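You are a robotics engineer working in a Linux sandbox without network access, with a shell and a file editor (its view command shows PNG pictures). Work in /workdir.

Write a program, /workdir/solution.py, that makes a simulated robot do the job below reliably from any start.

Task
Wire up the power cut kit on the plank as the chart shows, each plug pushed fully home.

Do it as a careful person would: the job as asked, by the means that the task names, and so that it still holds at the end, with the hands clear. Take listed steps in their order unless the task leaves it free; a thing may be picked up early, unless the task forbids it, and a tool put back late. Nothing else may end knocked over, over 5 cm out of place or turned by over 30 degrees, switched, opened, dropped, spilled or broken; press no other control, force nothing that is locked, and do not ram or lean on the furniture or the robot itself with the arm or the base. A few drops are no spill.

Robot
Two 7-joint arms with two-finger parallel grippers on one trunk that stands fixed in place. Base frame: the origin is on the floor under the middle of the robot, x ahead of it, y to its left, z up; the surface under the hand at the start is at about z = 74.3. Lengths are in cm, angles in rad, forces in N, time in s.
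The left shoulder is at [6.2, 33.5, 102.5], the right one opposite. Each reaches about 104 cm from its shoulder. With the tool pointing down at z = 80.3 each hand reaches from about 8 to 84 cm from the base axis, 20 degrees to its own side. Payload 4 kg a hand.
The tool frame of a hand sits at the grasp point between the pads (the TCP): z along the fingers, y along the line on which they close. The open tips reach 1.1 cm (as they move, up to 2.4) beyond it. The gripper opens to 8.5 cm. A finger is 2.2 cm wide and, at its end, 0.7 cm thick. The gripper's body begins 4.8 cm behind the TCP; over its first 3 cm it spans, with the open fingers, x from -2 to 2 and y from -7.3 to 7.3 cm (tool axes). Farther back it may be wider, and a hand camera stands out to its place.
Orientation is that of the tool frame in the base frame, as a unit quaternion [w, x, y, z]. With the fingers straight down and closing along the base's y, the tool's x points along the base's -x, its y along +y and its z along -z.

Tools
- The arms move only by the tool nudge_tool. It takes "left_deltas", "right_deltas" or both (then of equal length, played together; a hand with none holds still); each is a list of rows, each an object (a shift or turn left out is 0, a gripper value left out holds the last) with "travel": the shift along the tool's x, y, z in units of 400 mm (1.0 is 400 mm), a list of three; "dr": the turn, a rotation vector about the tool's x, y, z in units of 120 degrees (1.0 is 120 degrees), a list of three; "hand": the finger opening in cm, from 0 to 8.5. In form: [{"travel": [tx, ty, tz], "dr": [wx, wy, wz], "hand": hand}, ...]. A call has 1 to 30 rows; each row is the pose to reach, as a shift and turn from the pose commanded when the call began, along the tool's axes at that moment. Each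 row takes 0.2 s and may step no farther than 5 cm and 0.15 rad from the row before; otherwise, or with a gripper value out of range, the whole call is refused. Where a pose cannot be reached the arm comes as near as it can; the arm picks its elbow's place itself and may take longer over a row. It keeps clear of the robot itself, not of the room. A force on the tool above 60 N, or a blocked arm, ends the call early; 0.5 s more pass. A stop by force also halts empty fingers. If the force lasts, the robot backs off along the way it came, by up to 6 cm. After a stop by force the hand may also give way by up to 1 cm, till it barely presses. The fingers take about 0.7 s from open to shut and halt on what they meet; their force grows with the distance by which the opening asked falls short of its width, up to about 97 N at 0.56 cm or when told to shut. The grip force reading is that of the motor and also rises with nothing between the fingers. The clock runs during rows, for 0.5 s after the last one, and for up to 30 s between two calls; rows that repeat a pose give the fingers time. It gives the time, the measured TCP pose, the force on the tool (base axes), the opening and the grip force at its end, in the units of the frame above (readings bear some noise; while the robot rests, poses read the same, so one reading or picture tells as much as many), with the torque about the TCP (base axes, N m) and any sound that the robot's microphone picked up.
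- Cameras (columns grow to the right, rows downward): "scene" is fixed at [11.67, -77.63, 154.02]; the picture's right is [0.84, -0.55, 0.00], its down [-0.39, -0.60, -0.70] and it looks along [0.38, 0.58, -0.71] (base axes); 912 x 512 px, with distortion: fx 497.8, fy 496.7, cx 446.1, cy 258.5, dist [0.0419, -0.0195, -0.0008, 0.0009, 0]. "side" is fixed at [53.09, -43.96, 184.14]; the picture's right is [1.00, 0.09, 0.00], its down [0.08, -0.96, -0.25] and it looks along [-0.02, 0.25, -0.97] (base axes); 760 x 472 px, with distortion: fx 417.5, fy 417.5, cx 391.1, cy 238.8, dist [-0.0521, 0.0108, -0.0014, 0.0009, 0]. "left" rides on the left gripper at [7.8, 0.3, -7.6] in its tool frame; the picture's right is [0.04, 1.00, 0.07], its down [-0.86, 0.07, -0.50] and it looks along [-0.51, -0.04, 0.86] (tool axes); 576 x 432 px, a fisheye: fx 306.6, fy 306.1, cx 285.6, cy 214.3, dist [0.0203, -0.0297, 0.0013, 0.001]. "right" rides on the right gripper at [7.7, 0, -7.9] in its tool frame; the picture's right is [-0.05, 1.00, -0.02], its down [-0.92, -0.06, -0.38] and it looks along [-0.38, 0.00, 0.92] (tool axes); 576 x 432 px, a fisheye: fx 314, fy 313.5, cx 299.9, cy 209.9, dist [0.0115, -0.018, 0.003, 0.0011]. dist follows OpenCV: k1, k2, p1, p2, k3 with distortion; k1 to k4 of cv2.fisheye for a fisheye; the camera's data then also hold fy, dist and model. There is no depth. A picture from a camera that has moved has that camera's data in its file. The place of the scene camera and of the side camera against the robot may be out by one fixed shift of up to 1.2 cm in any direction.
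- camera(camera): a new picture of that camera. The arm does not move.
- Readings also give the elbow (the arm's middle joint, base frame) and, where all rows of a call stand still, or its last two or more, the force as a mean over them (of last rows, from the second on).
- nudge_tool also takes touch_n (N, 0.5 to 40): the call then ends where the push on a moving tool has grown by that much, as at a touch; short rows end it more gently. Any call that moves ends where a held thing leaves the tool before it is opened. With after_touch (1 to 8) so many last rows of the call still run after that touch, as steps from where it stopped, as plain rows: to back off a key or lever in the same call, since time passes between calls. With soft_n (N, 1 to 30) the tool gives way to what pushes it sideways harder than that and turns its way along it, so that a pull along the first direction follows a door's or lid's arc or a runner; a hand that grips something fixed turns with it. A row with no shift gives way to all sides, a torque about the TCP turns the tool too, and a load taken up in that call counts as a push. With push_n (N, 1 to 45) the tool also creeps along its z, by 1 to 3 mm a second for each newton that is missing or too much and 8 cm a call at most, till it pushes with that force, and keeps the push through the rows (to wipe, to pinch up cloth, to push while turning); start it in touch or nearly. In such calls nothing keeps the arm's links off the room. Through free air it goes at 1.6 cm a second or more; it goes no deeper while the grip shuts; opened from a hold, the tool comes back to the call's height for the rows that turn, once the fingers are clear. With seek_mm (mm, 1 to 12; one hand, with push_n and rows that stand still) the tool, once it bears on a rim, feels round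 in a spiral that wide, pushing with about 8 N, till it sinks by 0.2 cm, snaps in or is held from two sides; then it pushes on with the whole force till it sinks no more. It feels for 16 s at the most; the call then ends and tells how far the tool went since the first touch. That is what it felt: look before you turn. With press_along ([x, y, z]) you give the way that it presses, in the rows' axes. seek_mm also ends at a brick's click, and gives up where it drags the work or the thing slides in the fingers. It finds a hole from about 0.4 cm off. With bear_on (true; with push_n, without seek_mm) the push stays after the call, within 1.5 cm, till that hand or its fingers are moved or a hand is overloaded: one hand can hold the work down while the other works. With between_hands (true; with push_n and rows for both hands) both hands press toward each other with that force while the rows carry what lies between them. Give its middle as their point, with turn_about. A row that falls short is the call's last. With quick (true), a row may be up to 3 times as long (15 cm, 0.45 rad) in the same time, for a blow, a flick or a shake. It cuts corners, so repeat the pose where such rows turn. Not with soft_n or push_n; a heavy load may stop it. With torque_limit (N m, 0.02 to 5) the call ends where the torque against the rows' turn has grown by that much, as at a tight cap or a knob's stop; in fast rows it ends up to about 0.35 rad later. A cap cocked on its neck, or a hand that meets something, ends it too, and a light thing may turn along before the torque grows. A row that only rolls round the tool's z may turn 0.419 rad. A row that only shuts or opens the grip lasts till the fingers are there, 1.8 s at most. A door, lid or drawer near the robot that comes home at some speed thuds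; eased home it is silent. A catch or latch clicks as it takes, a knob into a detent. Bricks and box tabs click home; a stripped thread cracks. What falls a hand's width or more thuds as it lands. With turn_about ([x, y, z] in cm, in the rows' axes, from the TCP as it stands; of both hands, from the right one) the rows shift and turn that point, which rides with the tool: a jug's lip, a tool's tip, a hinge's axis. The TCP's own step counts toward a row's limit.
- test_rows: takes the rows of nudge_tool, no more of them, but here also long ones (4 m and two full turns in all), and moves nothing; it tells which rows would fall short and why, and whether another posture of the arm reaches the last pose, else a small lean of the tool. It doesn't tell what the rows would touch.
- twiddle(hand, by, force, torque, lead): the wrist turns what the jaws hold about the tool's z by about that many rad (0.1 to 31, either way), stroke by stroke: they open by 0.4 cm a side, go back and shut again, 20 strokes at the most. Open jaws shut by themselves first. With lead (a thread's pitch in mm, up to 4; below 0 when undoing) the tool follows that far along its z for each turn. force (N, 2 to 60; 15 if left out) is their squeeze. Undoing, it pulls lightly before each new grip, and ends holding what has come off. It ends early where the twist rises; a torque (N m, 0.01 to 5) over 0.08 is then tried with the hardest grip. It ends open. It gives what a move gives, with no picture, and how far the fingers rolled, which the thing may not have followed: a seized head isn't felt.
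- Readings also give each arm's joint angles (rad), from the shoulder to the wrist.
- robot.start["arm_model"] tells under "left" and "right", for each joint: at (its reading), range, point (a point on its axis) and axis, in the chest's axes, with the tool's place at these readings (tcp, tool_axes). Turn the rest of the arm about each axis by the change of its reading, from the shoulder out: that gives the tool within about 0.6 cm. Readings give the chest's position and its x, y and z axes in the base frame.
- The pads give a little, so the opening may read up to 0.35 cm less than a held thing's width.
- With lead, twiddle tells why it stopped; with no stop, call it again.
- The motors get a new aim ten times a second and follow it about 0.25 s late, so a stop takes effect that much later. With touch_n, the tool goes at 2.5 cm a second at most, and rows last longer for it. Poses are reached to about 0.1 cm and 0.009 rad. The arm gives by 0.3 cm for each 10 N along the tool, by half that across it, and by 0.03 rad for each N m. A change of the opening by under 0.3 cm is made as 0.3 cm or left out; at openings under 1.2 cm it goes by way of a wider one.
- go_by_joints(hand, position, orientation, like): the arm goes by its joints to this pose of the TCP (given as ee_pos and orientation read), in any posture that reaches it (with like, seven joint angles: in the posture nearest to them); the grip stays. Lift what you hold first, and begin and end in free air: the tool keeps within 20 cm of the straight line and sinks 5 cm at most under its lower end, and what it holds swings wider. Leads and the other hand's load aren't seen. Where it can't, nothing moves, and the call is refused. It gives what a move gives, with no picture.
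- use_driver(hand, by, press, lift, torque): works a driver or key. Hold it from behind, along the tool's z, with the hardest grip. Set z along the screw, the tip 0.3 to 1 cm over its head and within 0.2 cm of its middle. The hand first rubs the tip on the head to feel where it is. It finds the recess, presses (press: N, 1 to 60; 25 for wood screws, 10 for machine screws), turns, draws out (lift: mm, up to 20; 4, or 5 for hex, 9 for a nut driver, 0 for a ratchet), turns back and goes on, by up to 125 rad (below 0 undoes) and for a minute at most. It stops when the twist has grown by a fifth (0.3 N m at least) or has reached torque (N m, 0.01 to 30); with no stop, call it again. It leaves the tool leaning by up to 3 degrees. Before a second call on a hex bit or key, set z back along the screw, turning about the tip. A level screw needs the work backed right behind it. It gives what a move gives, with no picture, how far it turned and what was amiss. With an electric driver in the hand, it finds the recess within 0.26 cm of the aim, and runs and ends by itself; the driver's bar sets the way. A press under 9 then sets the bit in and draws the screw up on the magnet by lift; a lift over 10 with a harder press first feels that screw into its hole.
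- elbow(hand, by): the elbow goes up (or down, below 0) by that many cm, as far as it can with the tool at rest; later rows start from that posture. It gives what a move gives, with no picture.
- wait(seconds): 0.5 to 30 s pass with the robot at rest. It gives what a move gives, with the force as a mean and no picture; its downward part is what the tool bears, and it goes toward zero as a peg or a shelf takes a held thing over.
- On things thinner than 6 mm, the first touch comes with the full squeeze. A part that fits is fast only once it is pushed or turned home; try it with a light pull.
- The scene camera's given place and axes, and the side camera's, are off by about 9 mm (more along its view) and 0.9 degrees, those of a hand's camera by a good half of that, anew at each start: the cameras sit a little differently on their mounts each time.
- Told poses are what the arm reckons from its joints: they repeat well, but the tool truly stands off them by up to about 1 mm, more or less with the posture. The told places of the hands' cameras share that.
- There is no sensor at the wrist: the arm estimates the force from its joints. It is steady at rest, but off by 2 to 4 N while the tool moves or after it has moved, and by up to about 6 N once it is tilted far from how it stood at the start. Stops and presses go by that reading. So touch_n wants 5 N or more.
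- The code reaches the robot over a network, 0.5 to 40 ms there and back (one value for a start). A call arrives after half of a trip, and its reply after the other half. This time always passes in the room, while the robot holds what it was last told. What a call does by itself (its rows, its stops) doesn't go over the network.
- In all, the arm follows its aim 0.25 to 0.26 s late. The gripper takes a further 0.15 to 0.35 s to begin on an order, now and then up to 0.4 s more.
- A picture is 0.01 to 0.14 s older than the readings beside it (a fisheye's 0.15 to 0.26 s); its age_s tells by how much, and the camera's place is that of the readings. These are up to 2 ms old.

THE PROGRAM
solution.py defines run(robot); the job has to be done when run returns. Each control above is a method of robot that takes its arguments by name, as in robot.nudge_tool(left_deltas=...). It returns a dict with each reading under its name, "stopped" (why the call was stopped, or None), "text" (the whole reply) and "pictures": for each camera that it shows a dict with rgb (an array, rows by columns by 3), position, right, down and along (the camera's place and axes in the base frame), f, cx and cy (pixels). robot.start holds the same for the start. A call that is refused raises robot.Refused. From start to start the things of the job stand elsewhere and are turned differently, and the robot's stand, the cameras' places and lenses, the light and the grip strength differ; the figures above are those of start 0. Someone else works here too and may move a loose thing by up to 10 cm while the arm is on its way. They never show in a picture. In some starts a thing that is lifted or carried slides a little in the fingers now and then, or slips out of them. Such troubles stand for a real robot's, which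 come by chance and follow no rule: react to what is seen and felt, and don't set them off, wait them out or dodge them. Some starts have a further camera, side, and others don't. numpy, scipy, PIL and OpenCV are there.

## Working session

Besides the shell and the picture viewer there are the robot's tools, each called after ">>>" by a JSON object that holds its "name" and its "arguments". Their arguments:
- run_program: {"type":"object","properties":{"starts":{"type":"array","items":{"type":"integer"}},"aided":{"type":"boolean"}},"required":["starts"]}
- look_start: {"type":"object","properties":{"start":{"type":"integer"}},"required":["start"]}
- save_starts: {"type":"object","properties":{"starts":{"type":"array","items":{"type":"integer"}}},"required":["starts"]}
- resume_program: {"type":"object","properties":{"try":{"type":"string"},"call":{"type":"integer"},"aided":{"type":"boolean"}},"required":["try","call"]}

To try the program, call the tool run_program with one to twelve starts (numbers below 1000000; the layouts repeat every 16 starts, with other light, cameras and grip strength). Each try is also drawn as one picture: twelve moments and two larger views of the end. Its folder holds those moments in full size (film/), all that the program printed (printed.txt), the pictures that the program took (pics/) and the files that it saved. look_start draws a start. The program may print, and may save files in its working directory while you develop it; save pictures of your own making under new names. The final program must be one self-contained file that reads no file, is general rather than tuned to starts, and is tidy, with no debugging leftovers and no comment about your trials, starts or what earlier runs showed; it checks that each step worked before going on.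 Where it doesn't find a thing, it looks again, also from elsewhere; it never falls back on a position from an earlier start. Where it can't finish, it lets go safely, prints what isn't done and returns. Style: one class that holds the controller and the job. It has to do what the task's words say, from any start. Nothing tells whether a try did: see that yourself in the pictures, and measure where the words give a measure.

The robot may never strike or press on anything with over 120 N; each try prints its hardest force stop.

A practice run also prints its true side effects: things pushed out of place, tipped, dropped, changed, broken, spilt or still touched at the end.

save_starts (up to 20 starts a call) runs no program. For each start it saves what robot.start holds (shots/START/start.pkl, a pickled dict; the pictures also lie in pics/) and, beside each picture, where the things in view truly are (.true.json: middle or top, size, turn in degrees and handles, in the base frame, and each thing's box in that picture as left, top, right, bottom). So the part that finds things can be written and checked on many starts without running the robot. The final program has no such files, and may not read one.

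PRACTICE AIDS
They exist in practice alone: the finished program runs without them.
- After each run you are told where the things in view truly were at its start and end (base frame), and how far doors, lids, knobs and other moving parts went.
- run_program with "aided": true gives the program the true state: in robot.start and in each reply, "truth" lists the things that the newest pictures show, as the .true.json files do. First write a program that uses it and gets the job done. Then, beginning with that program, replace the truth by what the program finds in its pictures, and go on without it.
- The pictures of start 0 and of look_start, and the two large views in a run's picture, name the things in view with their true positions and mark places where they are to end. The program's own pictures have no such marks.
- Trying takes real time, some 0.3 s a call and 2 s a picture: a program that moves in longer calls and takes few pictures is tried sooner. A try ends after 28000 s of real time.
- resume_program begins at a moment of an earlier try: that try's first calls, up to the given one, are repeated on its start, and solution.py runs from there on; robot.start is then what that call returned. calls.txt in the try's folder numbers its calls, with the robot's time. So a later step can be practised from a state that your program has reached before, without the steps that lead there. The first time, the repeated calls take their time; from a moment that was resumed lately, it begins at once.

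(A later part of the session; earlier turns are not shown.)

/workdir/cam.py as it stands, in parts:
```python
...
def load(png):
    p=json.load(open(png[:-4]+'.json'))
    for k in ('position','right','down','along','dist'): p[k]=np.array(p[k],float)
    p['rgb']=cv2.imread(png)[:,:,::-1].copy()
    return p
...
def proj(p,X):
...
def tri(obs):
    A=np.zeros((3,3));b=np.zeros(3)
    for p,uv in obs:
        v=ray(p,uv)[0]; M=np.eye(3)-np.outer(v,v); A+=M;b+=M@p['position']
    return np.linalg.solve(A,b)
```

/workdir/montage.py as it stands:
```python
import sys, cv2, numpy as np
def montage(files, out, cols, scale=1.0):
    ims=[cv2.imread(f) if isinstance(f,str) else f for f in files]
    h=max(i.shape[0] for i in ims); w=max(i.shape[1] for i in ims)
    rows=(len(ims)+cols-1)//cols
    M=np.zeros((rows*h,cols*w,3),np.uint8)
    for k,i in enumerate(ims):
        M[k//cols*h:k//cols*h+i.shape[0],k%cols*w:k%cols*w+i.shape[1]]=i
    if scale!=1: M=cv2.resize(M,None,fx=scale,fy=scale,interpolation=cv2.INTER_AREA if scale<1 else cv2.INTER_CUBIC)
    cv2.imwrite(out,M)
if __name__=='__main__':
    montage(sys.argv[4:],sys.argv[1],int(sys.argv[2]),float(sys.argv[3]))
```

View /workdir/v/a.png

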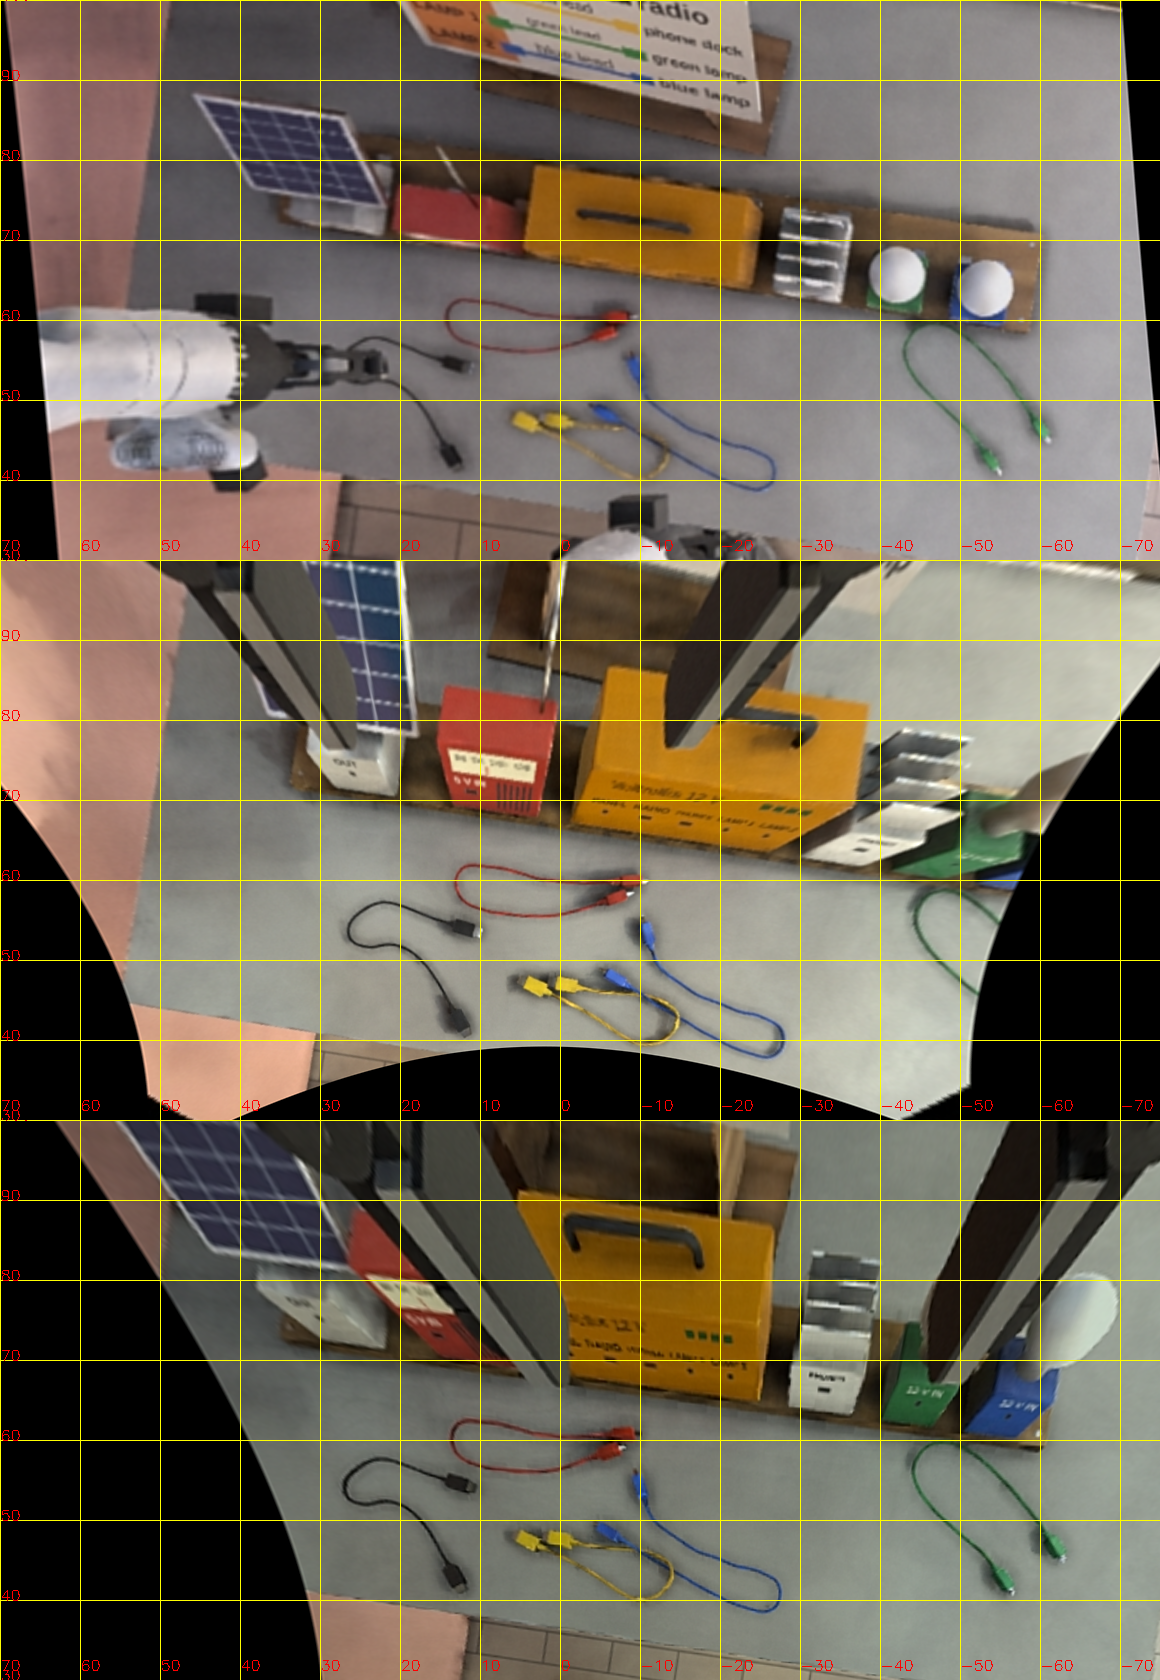

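```bash
cd /workdir; cat > lib0.py <<'E'
import numpy as np, cv2, time, pickle
from scipy.spatial.transform import Rotation as Rot
np.set_printoptions(precision=3,suppress=True,linewidth=200)
def tool(yaw,tilt,fwd=True):
    """fingers lean toward heading yaw (deg) by tilt (deg); camera on the leading side if fwd"""
    a,t=np.radians(yaw),np.radians(tilt)
    h=np.array([np.cos(a),np.sin(a),0]);u=np.array([0,0,1.])
    z=h*np.sin(t)-u*np.cos(t); x=(h*np.cos(t)+u*np.sin(t))*(1 if fwd else -1)
    return np.array([x,np.cross(z,x),z]).T
class B:
    def __init__(s,robot):
        s.r=robot; s.last=robot.start
    def pose(s,h):
        q=s.last[h+'_orientation']
        return np.array(s.last[h+'_ee_pos'],float),Rot.from_quat([q[1],q[2],q[3],q[0]]).as_matrix()
    def go(s,h,p=None,R=None,hand=None,step=4.0,rv=None,**kw):
        for it in range(6):
            p0,R0=s.pose(h)
            p=p0 if p is None else np.array(p,float); R=R0 if R is None else R
            d=R0.T@(p-p0); w=Rot.from_matrix(R0.T@R).as_rotvec()
            n=int(max(1,np.ceil(np.linalg.norm(d)/step),np.ceil(np.linalg.norm(w)/0.14)))
            rows=[{'travel':list(d*k/n/40),'dr':list(w*k/n/np.radians(120))} for k in range(1,min(n,30)+1)]
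            if hand is not None:
                for r in rows: r['hand']=hand
            s.last=s.r.nudge_tool(**{h+'_deltas':rows},**kw)
            if n<=30 or s.last['stopped']: break
        p1,R1=s.pose(h)
        print('go',h,p,'err',p1-p,np.degrees(Rot.from_matrix(R.T@R1).magnitude()).round(2),s.last['stopped'],s.last[h+'_force'],s.last[h+'_joint angles'],s.last[h+'_opening'],'t',s.last['clock'])
        return s.last
    def grip(s,h,o):
        s.last=s.r.nudge_tool(**{h+'_deltas':[{'hand':o}]})
        print('grip',s.last[h+'_opening'],s.last[h+'_finger_force'],s.last[h+'_force'])
    def pic(s,c):
        r=s.r.camera(camera=c); s.shot=r
        return r['pictures'][c]
    def look(s,h,target,yaw,tilt,dist,fwd=False):
        R=tool(yaw,tilt,fwd); al=R@np.array([-.3,0,.954])
        s.go(h,np.array(target)-al*dist-R@np.array([7.8,0,-7.7]),R)
        return s.pic(h)
E
cat > e1.py <<'E'
def run(robot):
    b=B(robot); t=time.time()
    print(robot.start.get('truth'))
    b.look('left',[70.5,25,78],-8,20,22)
    print(b.shot.keys(), b.shot['text']); print(b.last.keys(), b.last['text'], b.last['pictures'].keys())
    b.look('left',[69,10,78],-8,30,16)
    b.look('left',[66,-8,78],-8,30,16)
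    b.pic('scene');b.pic('side')
    b.go('left',[55,15,95])
    b.look('right',[65,-16,78],-8,30,16)
    b.look('right',[63,-32,78],-8,30,16)
    b.look('right',[61,-47,78],-8,30,16)
    b.pic('scene')
    b.go('right',[50,-35,95])
    b.go('left',[50,15,95],tool(-70,20,False))
    b.look('left',[48.2,5.4,74.8],-115,25,17)
    b.go('left',[50,15,95],tool(-170,0,False))
    b.look('left',[47.3,3.5,74.8],0,15,13,True)
    b.look('left',[54.5,12.3,74.8],0,15,13,True)
    b.look('left',[59,-7,74.8],0,15,13,True)
    b.go('left',[55,0,95],tool(0,45),hand=1.2)
    b.go('right',[50,-25,100],tool(90,60,False))
    b.pic('right');b.pic('left');b.pic('scene')
    print(time.time()-t)
E
cat lib0.py e1.py > solution.py
```

```text
(no output)
```

>>> {"name": "run_program", "arguments": {"starts": [0], "aided": true}}

```text
start 0: the program ran to its end; ended at 29 s after 32 calls; force stops 0; side effects: none; picture: runs/002_start0/film.png
truly, at the start (base frame, cm): red lead middle [59.0, 4.6, 74.6]; red plug middle [58.2, -6.4, 74.9], turned -161.0 degrees; red plug middle [60.3, -8.2, 74.9], turned -178.0 degrees; black lead middle [53.1, 20.3, 74.6]; black plug middle [43.0, 12.8, 74.8], turned 119.0 degrees; black plug middle [54.5, 12.3, 74.8], turned 163.0 degrees; yellow lead middle [43.9, -7.4, 74.6]; yellow plug middle [47.3, 3.5, 74.8], turned -25.0 degrees; yellow plug middle [47.4, -0.3, 74.8], turned -13.0 degrees; green lead middle [52.8, -50.4, 74.6]; green plug middle [42.1, -54.4, 74.9], turned 125.0 degrees; green plug middle [46.1, -60.6, 74.9], turned 123.0 degrees; blue lead middle [43.9, -18.3, 74.6]; blue plug middle [48.3, -6.3, 74.9], turned -31.0 degrees; blue plug middle [53.9, -10.2, 74.9], turned -73.0 degrees
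truly, at the end (base frame, cm): red lead middle [59.0, 4.6, 74.6]; red plug middle [58.2, -6.4, 74.9], turned -161.0 degrees; red plug middle [60.3, -8.2, 74.9], turned -178.0 degrees; black lead middle [53.1, 20.3, 74.6]; black plug middle [43.0, 12.8, 74.8], turned 119.0 degrees; black plug middle [54.5, 12.3, 74.8], turned 163.0 degrees; yellow lead middle [43.9, -7.4, 74.6]; yellow plug middle [47.3, 3.5, 74.8], turned -25.0 degrees; yellow plug middle [47.4, -0.3, 74.8], turned -13.0 degrees; green lead middle [52.8, -50.4, 74.6]; green plug middle [42.1, -54.4, 74.9], turned 125.0 degrees; green plug middle [46.1, -60.6, 74.9], turned 123.0 degrees; blue lead middle [43.9, -18.3, 74.6]; blue plug middle [48.3, -6.3, 74.9], turned -31.0 degrees; blue plug middle [53.9, -10.2, 74.9], turned -73.0 degrees
finger_force: 0.0
right_joint angles: [2.142, -0.391, 1.438, 1.599, 0.389, 1.595, 2.44]
right_elbow: [15.31, -45.4, 141.58]
left joints allow a turn about the tool's z of: [0.698, -6.283]
chest position: [-0.02, 0.01, 102.47]
chest axes: [[1.0, 0.0001, 0.0], [-0.0001, 1.0, 0.0], [0.0, 0.0, 1.0]] dict_keys([])
go left [67.828 10.165 86.051] err [-0.188 -0.015  0.109] 0.13 None [0.6, 1.3, 2.3] [0.349, 0.721, -0.108, 1.595, 0.59, 0.375, 2.365] 8.56 t 3.8
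go left [64.828 -7.835 86.051] err [ 0.072  0.075 -0.181] 0.32 None [-0.6, 3.2, 0.4] [0.705, 0.864, -0.037, 1.283, 0.55, 0.62, 2.164] 8.56 t 5.4
go left [55. 15. 95.] err [ 0.09  0.05 -0.07] 0.28 None [0.3, 0.6, -2.0] [0.337, 0.333, -0.124, 1.953, 0.51, 0.4, 2.41] 8.53 t 7.6
go right [ 63.828 -15.835  86.051] err [-0.008 -0.055 -0.011] 0.19 None [-1.2, -1.4, -2.0] [2.998, -0.815, 2.295, 1.772, 1.436, 0.824, 1.515] 8.53 t 10.2
go right [ 61.828 -31.835  86.051] err [0.052 0.055 0.029] 0.11 None [-0.3, -1.4, 0.0] [2.567, -0.749, 2.225, 1.981, 1.559, 0.646, 1.634] 8.53 t 12.6
go right [ 59.828 -46.835  86.051] err [-0.308  1.305 -0.171] 1.96 None [-7.6, 13.7, -1.9] [2.18, -0.754, 2.197, 2.009, 1.485, 0.464, 2.03] 8.56 t 14.0
go right [ 50. -35.  95.] err [ 0.64 -1.03  0.07] 1.91 None [-0.6, 0.0, -0.8] [2.04, -0.391, 1.845, 2.211, 1.122, 0.536, 2.011] 8.53 t 16.4
go left [50. 15. 95.] err [ 0.03  0.03 -0.03] 0.43 None [1.3, 0.1, -1.5] [-0.557, 1.208, -1.845, 1.777, 1.189, 1.398, 3.061] 8.53 t 18.9
go left [48.687  6.445 83.661] err [0.993 6.785 8.909] 35.73 None [-0.6, 1.5, -0.6] [-0.239, 1.698, -2.409, 1.77, 1.574, 2.051, 3.061] 8.53 t 20.5
go left [50. 15. 95.] err [-0.31 -1.77 -2.41] 92.43 None [-0.6, 1.5, -0.8] [-0.239, 1.696, -2.409, 1.77, 1.574, 2.051, 3.061] 8.53 t 21.2
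go left [42.316  3.5   78.332] err [ 7.364  9.73  14.258] 105.14 None [-0.5, 1.5, -0.8] [-0.239, 1.696, -2.409, 1.77, 1.574, 2.051, 3.061] 8.53 t 22.0
go left [49.516 12.3   78.332] err [ 0.164  0.93  14.258] 105.17 None [-0.9, 1.3, -0.7] [-0.239, 1.696, -2.409, 1.77, 1.574, 2.051, 3.061] 8.53 t 22.8
go left [54.016 -7.    78.332] err [-4.336 20.23  14.258] 105.17 None [-0.7, 1.5, -0.8] [-0.239, 1.696, -2.409, 1.77, 1.574, 2.051, 3.061] 8.53 t 23.6
go left [55.  0. 95.] err [-5.32 13.23 -2.41] 115.27 None [-0.7, 1.5, -0.8] [-0.239, 1.696, -2.409, 1.77, 1.574, 2.051, 3.061] 1.24 t 24.9
go right [ 50. -25. 100.] err [ 0.09 -2.95 -1.29] 27.52 None [1.1, -0.1, 1.0] [2.532, -1.97, 0.185, 1.97, 1.443, 2.049, 3.061] 8.53 t 28.5
24.251163005828857
```

```bash
cd /workdir; ls runs/002_start0 runs/002_start0/*/; cut -c1-400 runs/002_start0/printed.txt | head -50; cut -c1-200 runs/002_start0/calls.txt; python3 montage.py v/a.png 3 1 $(ls runs/002_start0/pics/*.png | grep -v -e scene -e side | head -6)
```

```text
runs/002_start0:
calls.txt
film
film.png
pics
printed.txt
solution.py

runs/002_start0/film/:
00_0s.png
01_5s.png
02_5s.png
03_5s.png
04_13s.png
05_14s.png
06_14s.png
07_20s.png
08_29s.png
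09_29s.png
10_29s.png
11_29s.png

runs/002_start0/pics/:
000_left.json
000_left.png
000_right.json
000_right.png
000_scene.json
000_scene.png
000_side.json
000_side.png
002_left.json
002_left.png
004_left.json
004_left.png
007_left.json
007_left.png
008_scene.json
008_scene.png
009_side.json
009_side.png
012_right.json
012_right.png
015_right.json
015_right.png
017_right.json
017_right.png
018_scene.json
018_scene.png
023_left.json
023_left.png
026_left.json
026_left.png
028_left.json
028_left.png
030_left.json
030_left.png
034_right.json
034_right.png
035_left.json
035_left.png
036_scene.json
036_scene.png
[{'name': 'red lead', 'centre': [59.0, 4.6, 74.6], 'corners': [[60.2, -6.2, 74.9], [62.1, 12.5, 74.5], [58.4, 12.8, 74.5], [57.5, -4.5, 74.9]], 'top_z': 74.9}, {'name': 'red plug', 'centre': [58.2, -6.4, 74.9], 'size': [1.2, 1.2, 4.5], 'yaw': -161.0, 'tilt': 90, 'foot_top_z': [74.3, 75.5]}, {'name': 'red plug', 'centre': [60.3, -8.2, 74.9], 'size': [1.2, 1.2, 4.5], 'yaw': -178.0, 'tilt': 90, 'foot
go left [67.116 25.476 90.897] err [ 0.034 -0.006  0.013] 0.23 None [-0.5, 0.2, -1.0] [-0.122, 0.66, -0.398, 1.503, 0.386, 0.695, 2.866] 8.53 t 2.2
dict_keys(['stopped', 'text', 'taken', 'truth', 'pictures']) taken
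dict_keys(['stopped', 'text', 'clock', 'left_ee_pos', 'left_orientation', 'left_force', 'left_ft_torque', 'left_opening', 'left_finger_force', 'left_joint angles', 'left_elbow', 'right_ee_pos', 'right_orientation', 'right_force', 'right_ft_torque', 'right_opening', 'right_finger_force', 'right_joint angles', 'right_elbow', "left joints allow a turn about the tool's z of", 'chest position', 'chest 
left_ee_pos: [67.15, 25.47, 90.91]
left_orientation: [0.173, 0.067, 0.983, -0.013]
left_force: [-0.5, 0.2, -1.0]
left_ft_torque: [-0.02, -0.12, 0.0]
left_opening: 8.53
left_finger_force: 0.1
left_joint angles: [-0.122, 0.66, -0.398, 1.503, 0.386, 0.695, 2.866]
left_elbow: [31.31, 36.71, 135.9]
right_ee_pos: [38.9, -24.65, 111.71]
right_orientation: [0.001, 0.0, 1.0, -0.001]
right_force: [-0.5, -1.2, -0.2]
right_ft_torque: [0.43, -0.1, -0.15]
right_opening: 8.53
right_finger_force: 0.0
right_joint angles: [2.142, -0.391, 1.438, 1.599, 0.389, 1.595, 2.44]
right_elbow: [15.31, -45.4, 141.58]
left joints allow a turn about the tool's z of: [0.698, -6.283]
chest position: [-0.02, 0.01, 102.47]
chest axes: [[1.0, 0.0001, 0.0], [-0.0001, 1.0, 0.0], [0.0, 0.0, 1.0]] dict_keys([])
go left [67.828 10.165 86.051] err [-0.188 -0.015  0.109] 0.13 None [0.6, 1.3, 2.3] [0.349, 0.721, -0.108, 1.595, 0.59, 0.375, 2.365] 8.56 t 3.8
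go left [64.828 -7.835 86.051] err [ 0.072  0.075 -0.181] 0.32 None [-0.6, 3.2, 0.4] [0.705, 0.864, -0.037, 1.283, 0.55, 0.62, 2.164] 8.56 t 5.4
go left [55. 15. 95.] err [ 0.09  0.05 -0.07] 0.28 None [0.3, 0.6, -2.0] [0.337, 0.333, -0.124, 1.953, 0.51, 0.4, 2.41] 8.53 t 7.6
go right [ 63.828 -15.835  86.051] err [-0.008 -0.055 -0.011] 0.19 None [-1.2, -1.4, -2.0] [2.998, -0.815, 2.295, 1.772, 1.436, 0.824, 1.515] 8.53 t 10.2
go right [ 61.828 -31.835  86.051] err [0.052 0.055 0.029] 0.11 None [-0.3, -1.4, 0.0] [2.567, -0.749, 2.225, 1.981, 1.559, 0.646, 1.634] 8.53 t 12.6
go right [ 59.828 -46.835  86.051] err [-0.308  1.305 -0.171] 1.96 None [-7.6, 13.7, -1.9] [2.18, -0.754, 2.197, 2.009, 1.485, 0.464, 2.03] 8.56 t 14.0
go right [ 50. -35.  95.] err [ 0.64 -1.03  0.07] 1.91 None [-0.6, 0.0, -0.8] [2.04, -0.391, 1.845, 2.211, 1.122, 0.536, 2.011] 8.53 t 16.4
go left [50. 15. 95.] err [ 0.03  0.03 -0.03] 0.43 None [1.3, 0.1, -1.5] [-0.557, 1.208, -1.845, 1.777, 1.189, 1.398, 3.061] 8.53 t 18.9
go left [48.687  6.445 83.661] err [0.993 6.785 8.909] 35.73 None [-0.6, 1.5, -0.6] [-0.239, 1.698, -2.409, 1.77, 1.574, 2.051, 3.061] 8.53 t 20.5
go left [50. 15. 95.] err [-0.31 -1.77 -2.41] 92.43 None [-0.6, 1.5, -0.8] [-0.239, 1.696, -2.409, 1.77, 1.574, 2.051, 3.061] 8.53 t 21.2
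go left [42.316  3.5   78.332] err [ 7.364  9.73  14.258] 105.14 None [-0.5, 1.5, -0.8] [-0.239, 1.696, -2.409, 1.77, 1.574, 2.051, 3.061] 8.53 t 22.0
go left [49.516 12.3   78.332] err [ 0.164  0.93  14.258] 105.17 None [-0.9, 1.3, -0.7] [-0.239, 1.696, -2.409, 1.77, 1.574, 2.051, 3.061] 8.53 t 22.8
go left [54.016 -7.    78.332] err [-4.336 20.23  14.258] 105.17 None [-0.7, 1.5, -0.8] [-0.239, 1.696, -2.409, 1.77, 1.574, 2.051, 3.061] 8.53 t 23.6
go left [55.  0. 95.] err [-5.32 13.23 -2.41] 115.27 None [-0.7, 1.5, -0.8] [-0.239, 1.696, -2.409, 1.77, 1.574, 2.051, 3.061] 1.24 t 24.9
go right [ 50. -25. 100.] err [ 0.09 -2.95 -1.29] 27.52 None [1.1, -0.1, 1.0] [2.532, -1.97, 0.185, 1.97, 1.443, 2.049, 3.061] 8.53 t 28.5
24.251163005828857
1 2.2 s nudge_tool
2 2.2 s camera
3 3.8 s nudge_tool
4 3.8 s camera
5 5.4 s nudge_tool
6 5.4 s camera
7 5.5 s camera
8 5.5 s camera
9 7.6 s nudge_tool
10 10.2 s nudge_tool
11 10.3 s camera
12 12.6 s nudge_tool
13 12.6 s camera
14 14.0 s nudge_tool
15 14.0 s camera
16 14.1 s camera
17 16.4 s nudge_tool
18 18.9 s nudge_tool
19 20.5 s nudge_tool
20 20.5 s camera
21 21.2 s nudge_tool
22 22.0 s nudge_tool
23 22.0 s camera
24 22.8 s nudge_tool
25 22.8 s camera
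26 23.6 s nudge_tool
27 23.6 s camera
28 24.9 s nudge_tool
29 28.5 s nudge_tool
30 28.6 s camera
31 28.6 s camera
32 28.7 s camera
```

View /workdir/runs/002_start0/film.png

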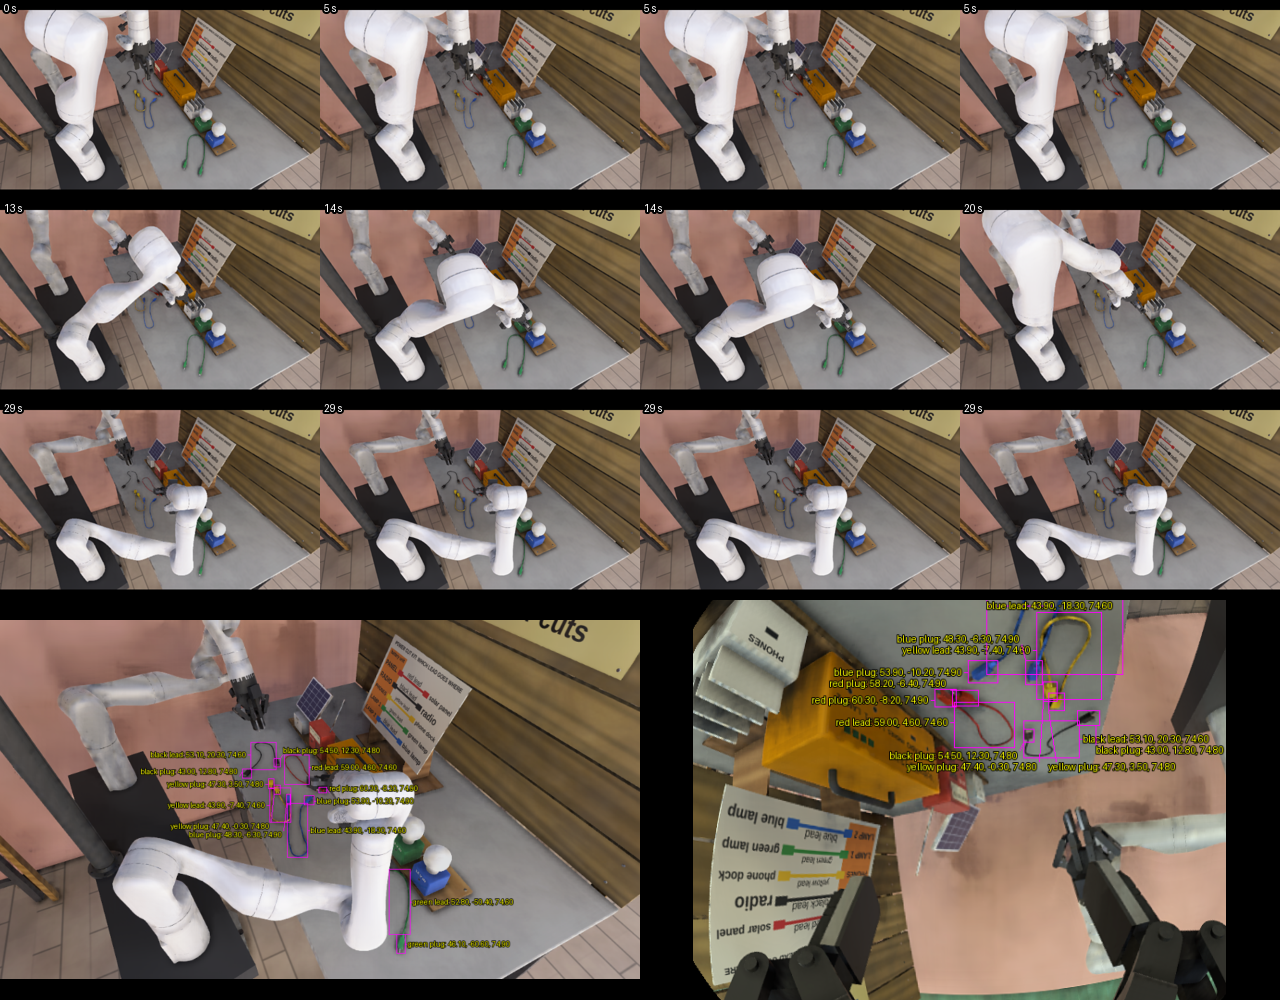

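View /workdir/v/a.png

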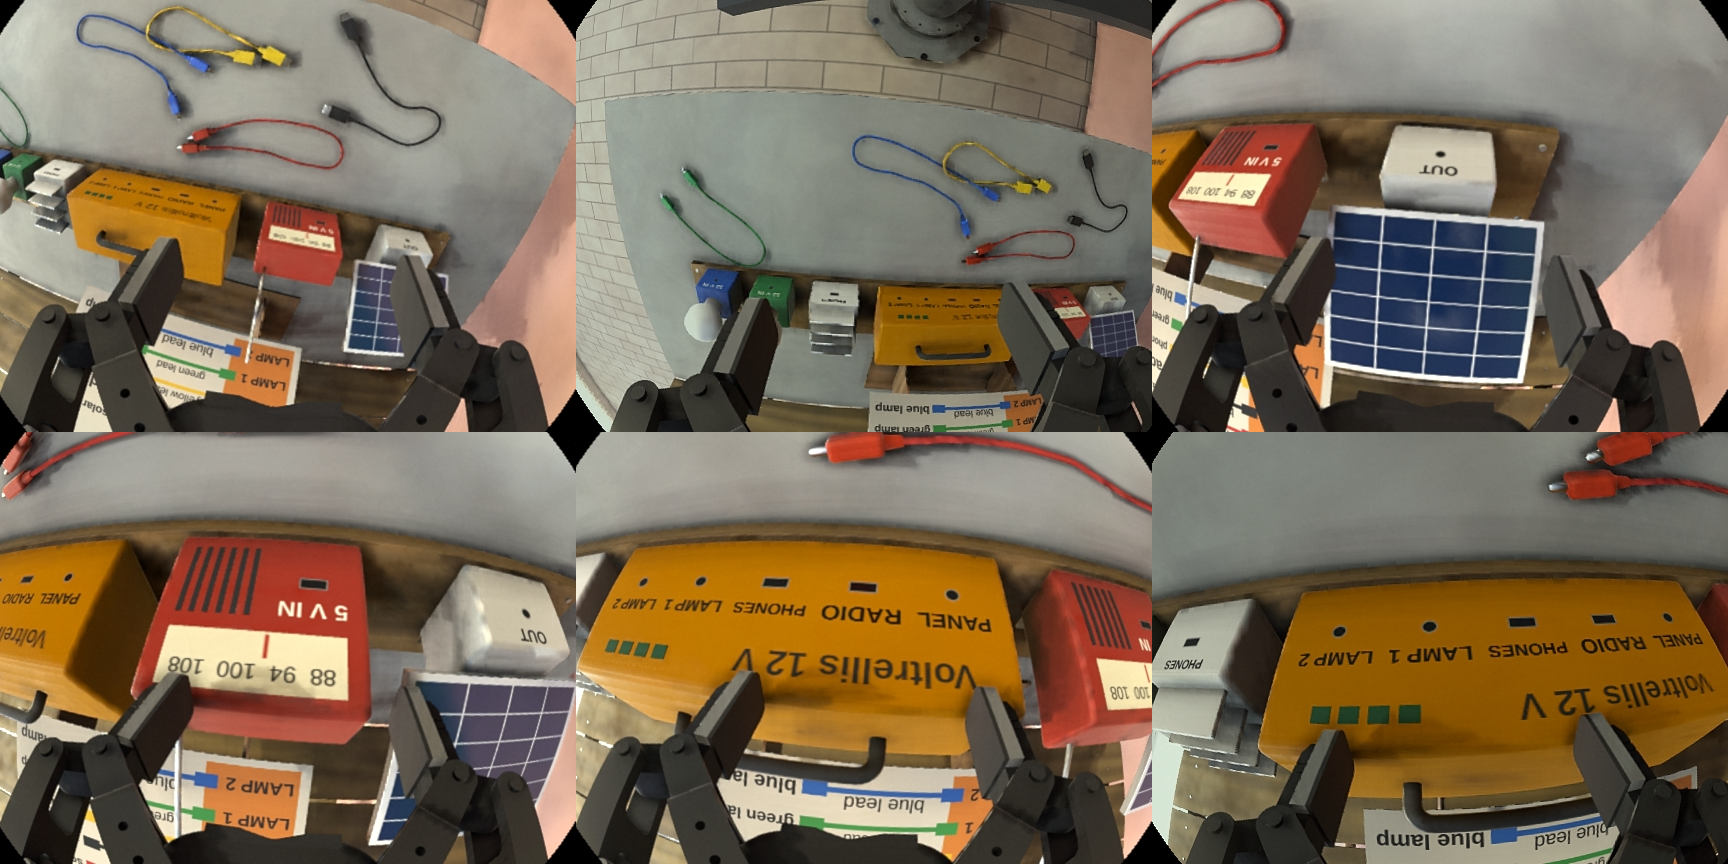

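```bash
cd /workdir; python3 montage.py v/a.png 2 1.5 runs/002_start0/pics/{015_right,017_right,023_left,035_left}.png
python3 - <<'E'
import cv2
from montage import montage
a=cv2.imread('runs/002_start0/pics/004_left.png')[120:190,280:360]
b=cv2.imread('runs/002_start0/pics/007_left.png')[120:190,260:400]
c=cv2.imread('runs/002_start0/pics/007_left.png')[0:70,220:360]
montage([a,b,c],'v/b.png',2,6)
E
```

```text
(no output)
```

View /workdir/v/a.png

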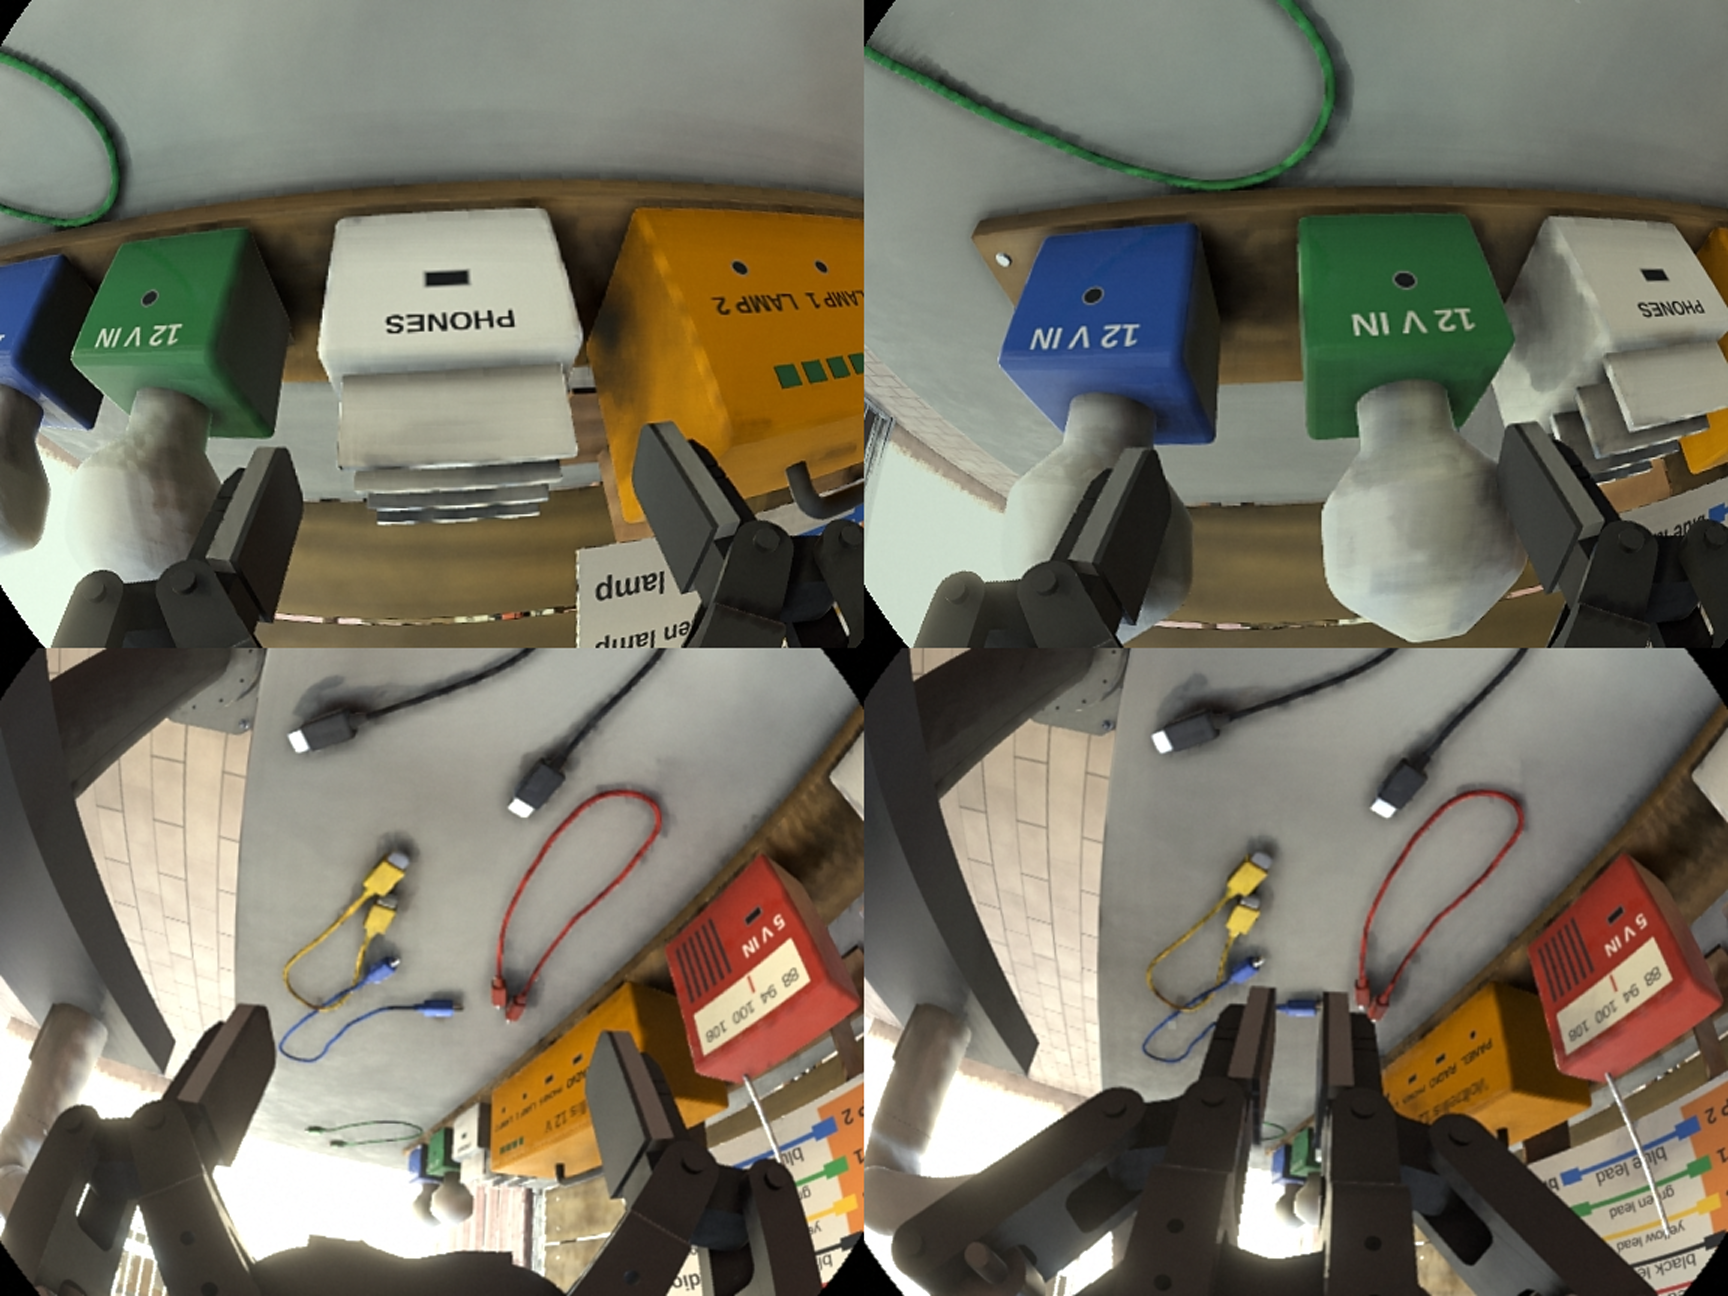

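View /workdir/v/b.png

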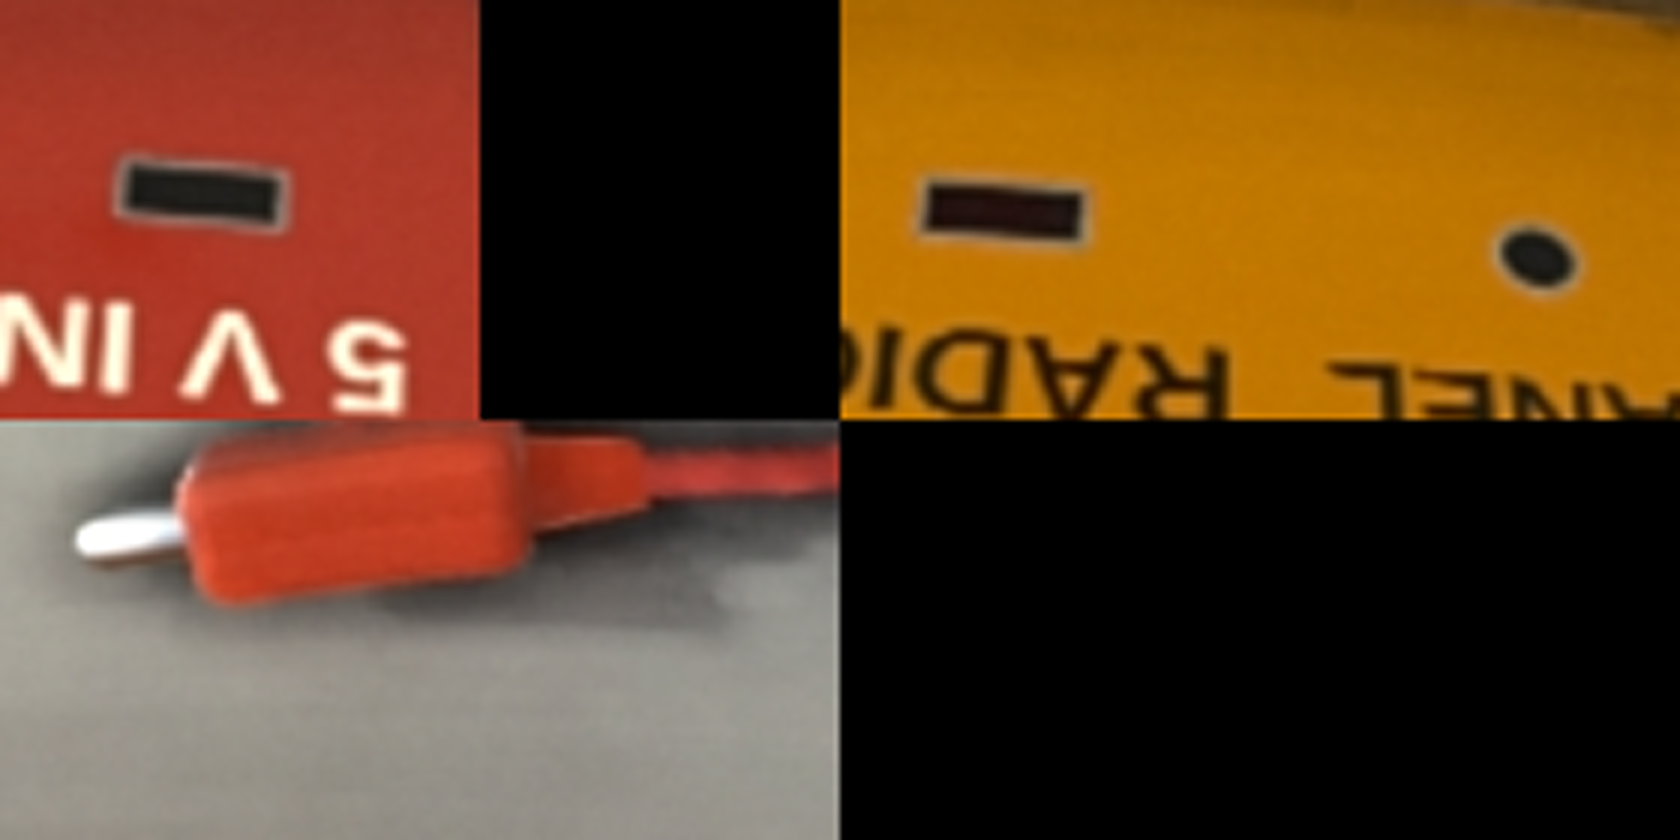

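```bash
cd /workdir; cat > t1.py <<'E'
from cam import *
from scipy.optimize import least_squares
np.set_printoptions(precision=2,suppress=True)
D='runs/002_start0/pics/'
P={n:load(D+n+'.png') for n in ['000_left','000_right','002_left','004_left','007_left','012_right','015_right','017_right','023_left']}
def ref(n,uv):
    g=P[n]['rgb'].max(2).astype(float); u,v=uv
    for _ in range(3):
        r=5 if n[:3]=='000' else 9
        u0,v0=int(round(u)),int(round(v)); w=g[v0-r:v0+r+1,u0-2*r:u0+2*r+1]
        m=(w<(w.min()+np.median(w))/2).astype(np.uint8)
        k,l,st,c=cv2.connectedComponentsWithStats(m); i=1+np.argmin(np.linalg.norm(c[1:]-[2*r,r],axis=1))
        u,v=c[i]+[u0-2*r,v0-r]
    return (u,v)
O={'solar':{'002_left':(288,154),'004_left':(526,181),'000_left':(405,238)},
'radio':{'002_left':(119,147),'004_left':(314,152),'000_left':(318,222),'023_left':(502,179)},
'PANEL':{'004_left':(68,145),'007_left':(376,163),'012_right':(515,186)},
'RADIO':{'004_left':(27,147),'007_left':(287,155),'012_right':(451,187)},
'PHONES':{'007_left':(199,150),'012_right':(369,190)},
'L1':{'007_left':(124,149),'012_right':(277,194),'015_right':(548,178)},
'L2':{'007_left':(67,150),'012_right':(187,199),'015_right':(493,179)},
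'dock':{'012_right':(39,210),'015_right':(298,185),'017_right':(527,183)},
'green':{'015_right':(100,198),'017_right':(360,187)},
'blue':{'017_right':(153,197),'000_right':(714,280)}}
S={}
for k,o in O.items():
    obs=[(P[n],ref(n,uv)) for n,uv in o.items()]
    X=tri(obs); S[k]=X; print(k,X,[proj(p,X)-uv for p,uv in obs])
a=S['solar']-S['blue'];a[2]=0;a/=np.linalg.norm(a); n=np.array([a[1],-a[0],0]); print(np.degrees(np.arctan2(n[1],n[0])))
for k,X in S.items(): print(k,np.array([(X-S['PHONES'])@n,(X-S['PHONES'])@a,X[2]-74.3]))
ims=[]
for k,p in P.items():
    us=np.arange(50,-50,-1/16); zs=np.arange(16,-6,-1/16)
    X=S['PHONES']+us[None,:,None]*a+zs[:,None,None]*np.array([0,0,1])
    uv=proj(p,X).astype(np.float32)
    ims.append(cv2.remap(p['rgb'][:,:,::-1],uv[...,0],uv[...,1],cv2.INTER_CUBIC)[96:])
from montage import montage
montage(ims[:8],'v/a.png',1)
E
python3 t1.py
```

```text
solar [70.76 24.11 78.59] [array([-1.17, -1.16]), array([ 1.24, -2.6 ]), array([-0.03,  1.75])]
radio [68.7  10.87 78.61] [array([ 1.4 , -0.51]), array([ 2.57, -2.12]), array([0.51, 1.69]), array([-2.85,  2.14])]
PANEL [66.25 -3.83 79.12] [array([-1.43,  2.83]), array([3.85, 3.11]), array([-3.01, -5.31])]
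RADIO [65.57 -8.19 79.13] [array([-1.22,  2.82]), array([3.43, 2.94]), array([-2.73, -6.13])]
PHONES [ 64.68 -12.54  79.45] [array([-0.26,  4.74]), array([-0.23, -4.93])]
L1 [ 64.29 -16.97  79.28] [array([0.82, 5.29]), array([-1.7 , -4.06]), array([ 0.45, -1.54])]
L2 [ 63.65 -21.38  79.27] [array([0.42, 4.93]), array([-0.97, -3.75]), array([ 0.17, -2.08])]
dock [ 62.26 -31.86  79.21] [array([ 0.68, -2.26]), array([-1.96, -1.68]), array([1.1 , 3.65])]
green [ 60.76 -42.5   79.09] [array([-0.15, -2.46]), array([0.07, 2.77])]Traceback (most recent call last):
  File "/workdir/t1.py", line 27, in <module>
    obs=[(P[n],ref(n,uv)) for n,uv in o.items()]
               ~~~^^^^^^
  File "/workdir/t1.py", line 11, in ref
    m=(w<(w.min()+np.median(w))/2).astype(np.uint8)
          ~~~~~^^
    return umr_minimum(a, axis, None, out, keepdims, initial, where)
ValueError: zero-size array to reduction operation minimum which has no identity
```

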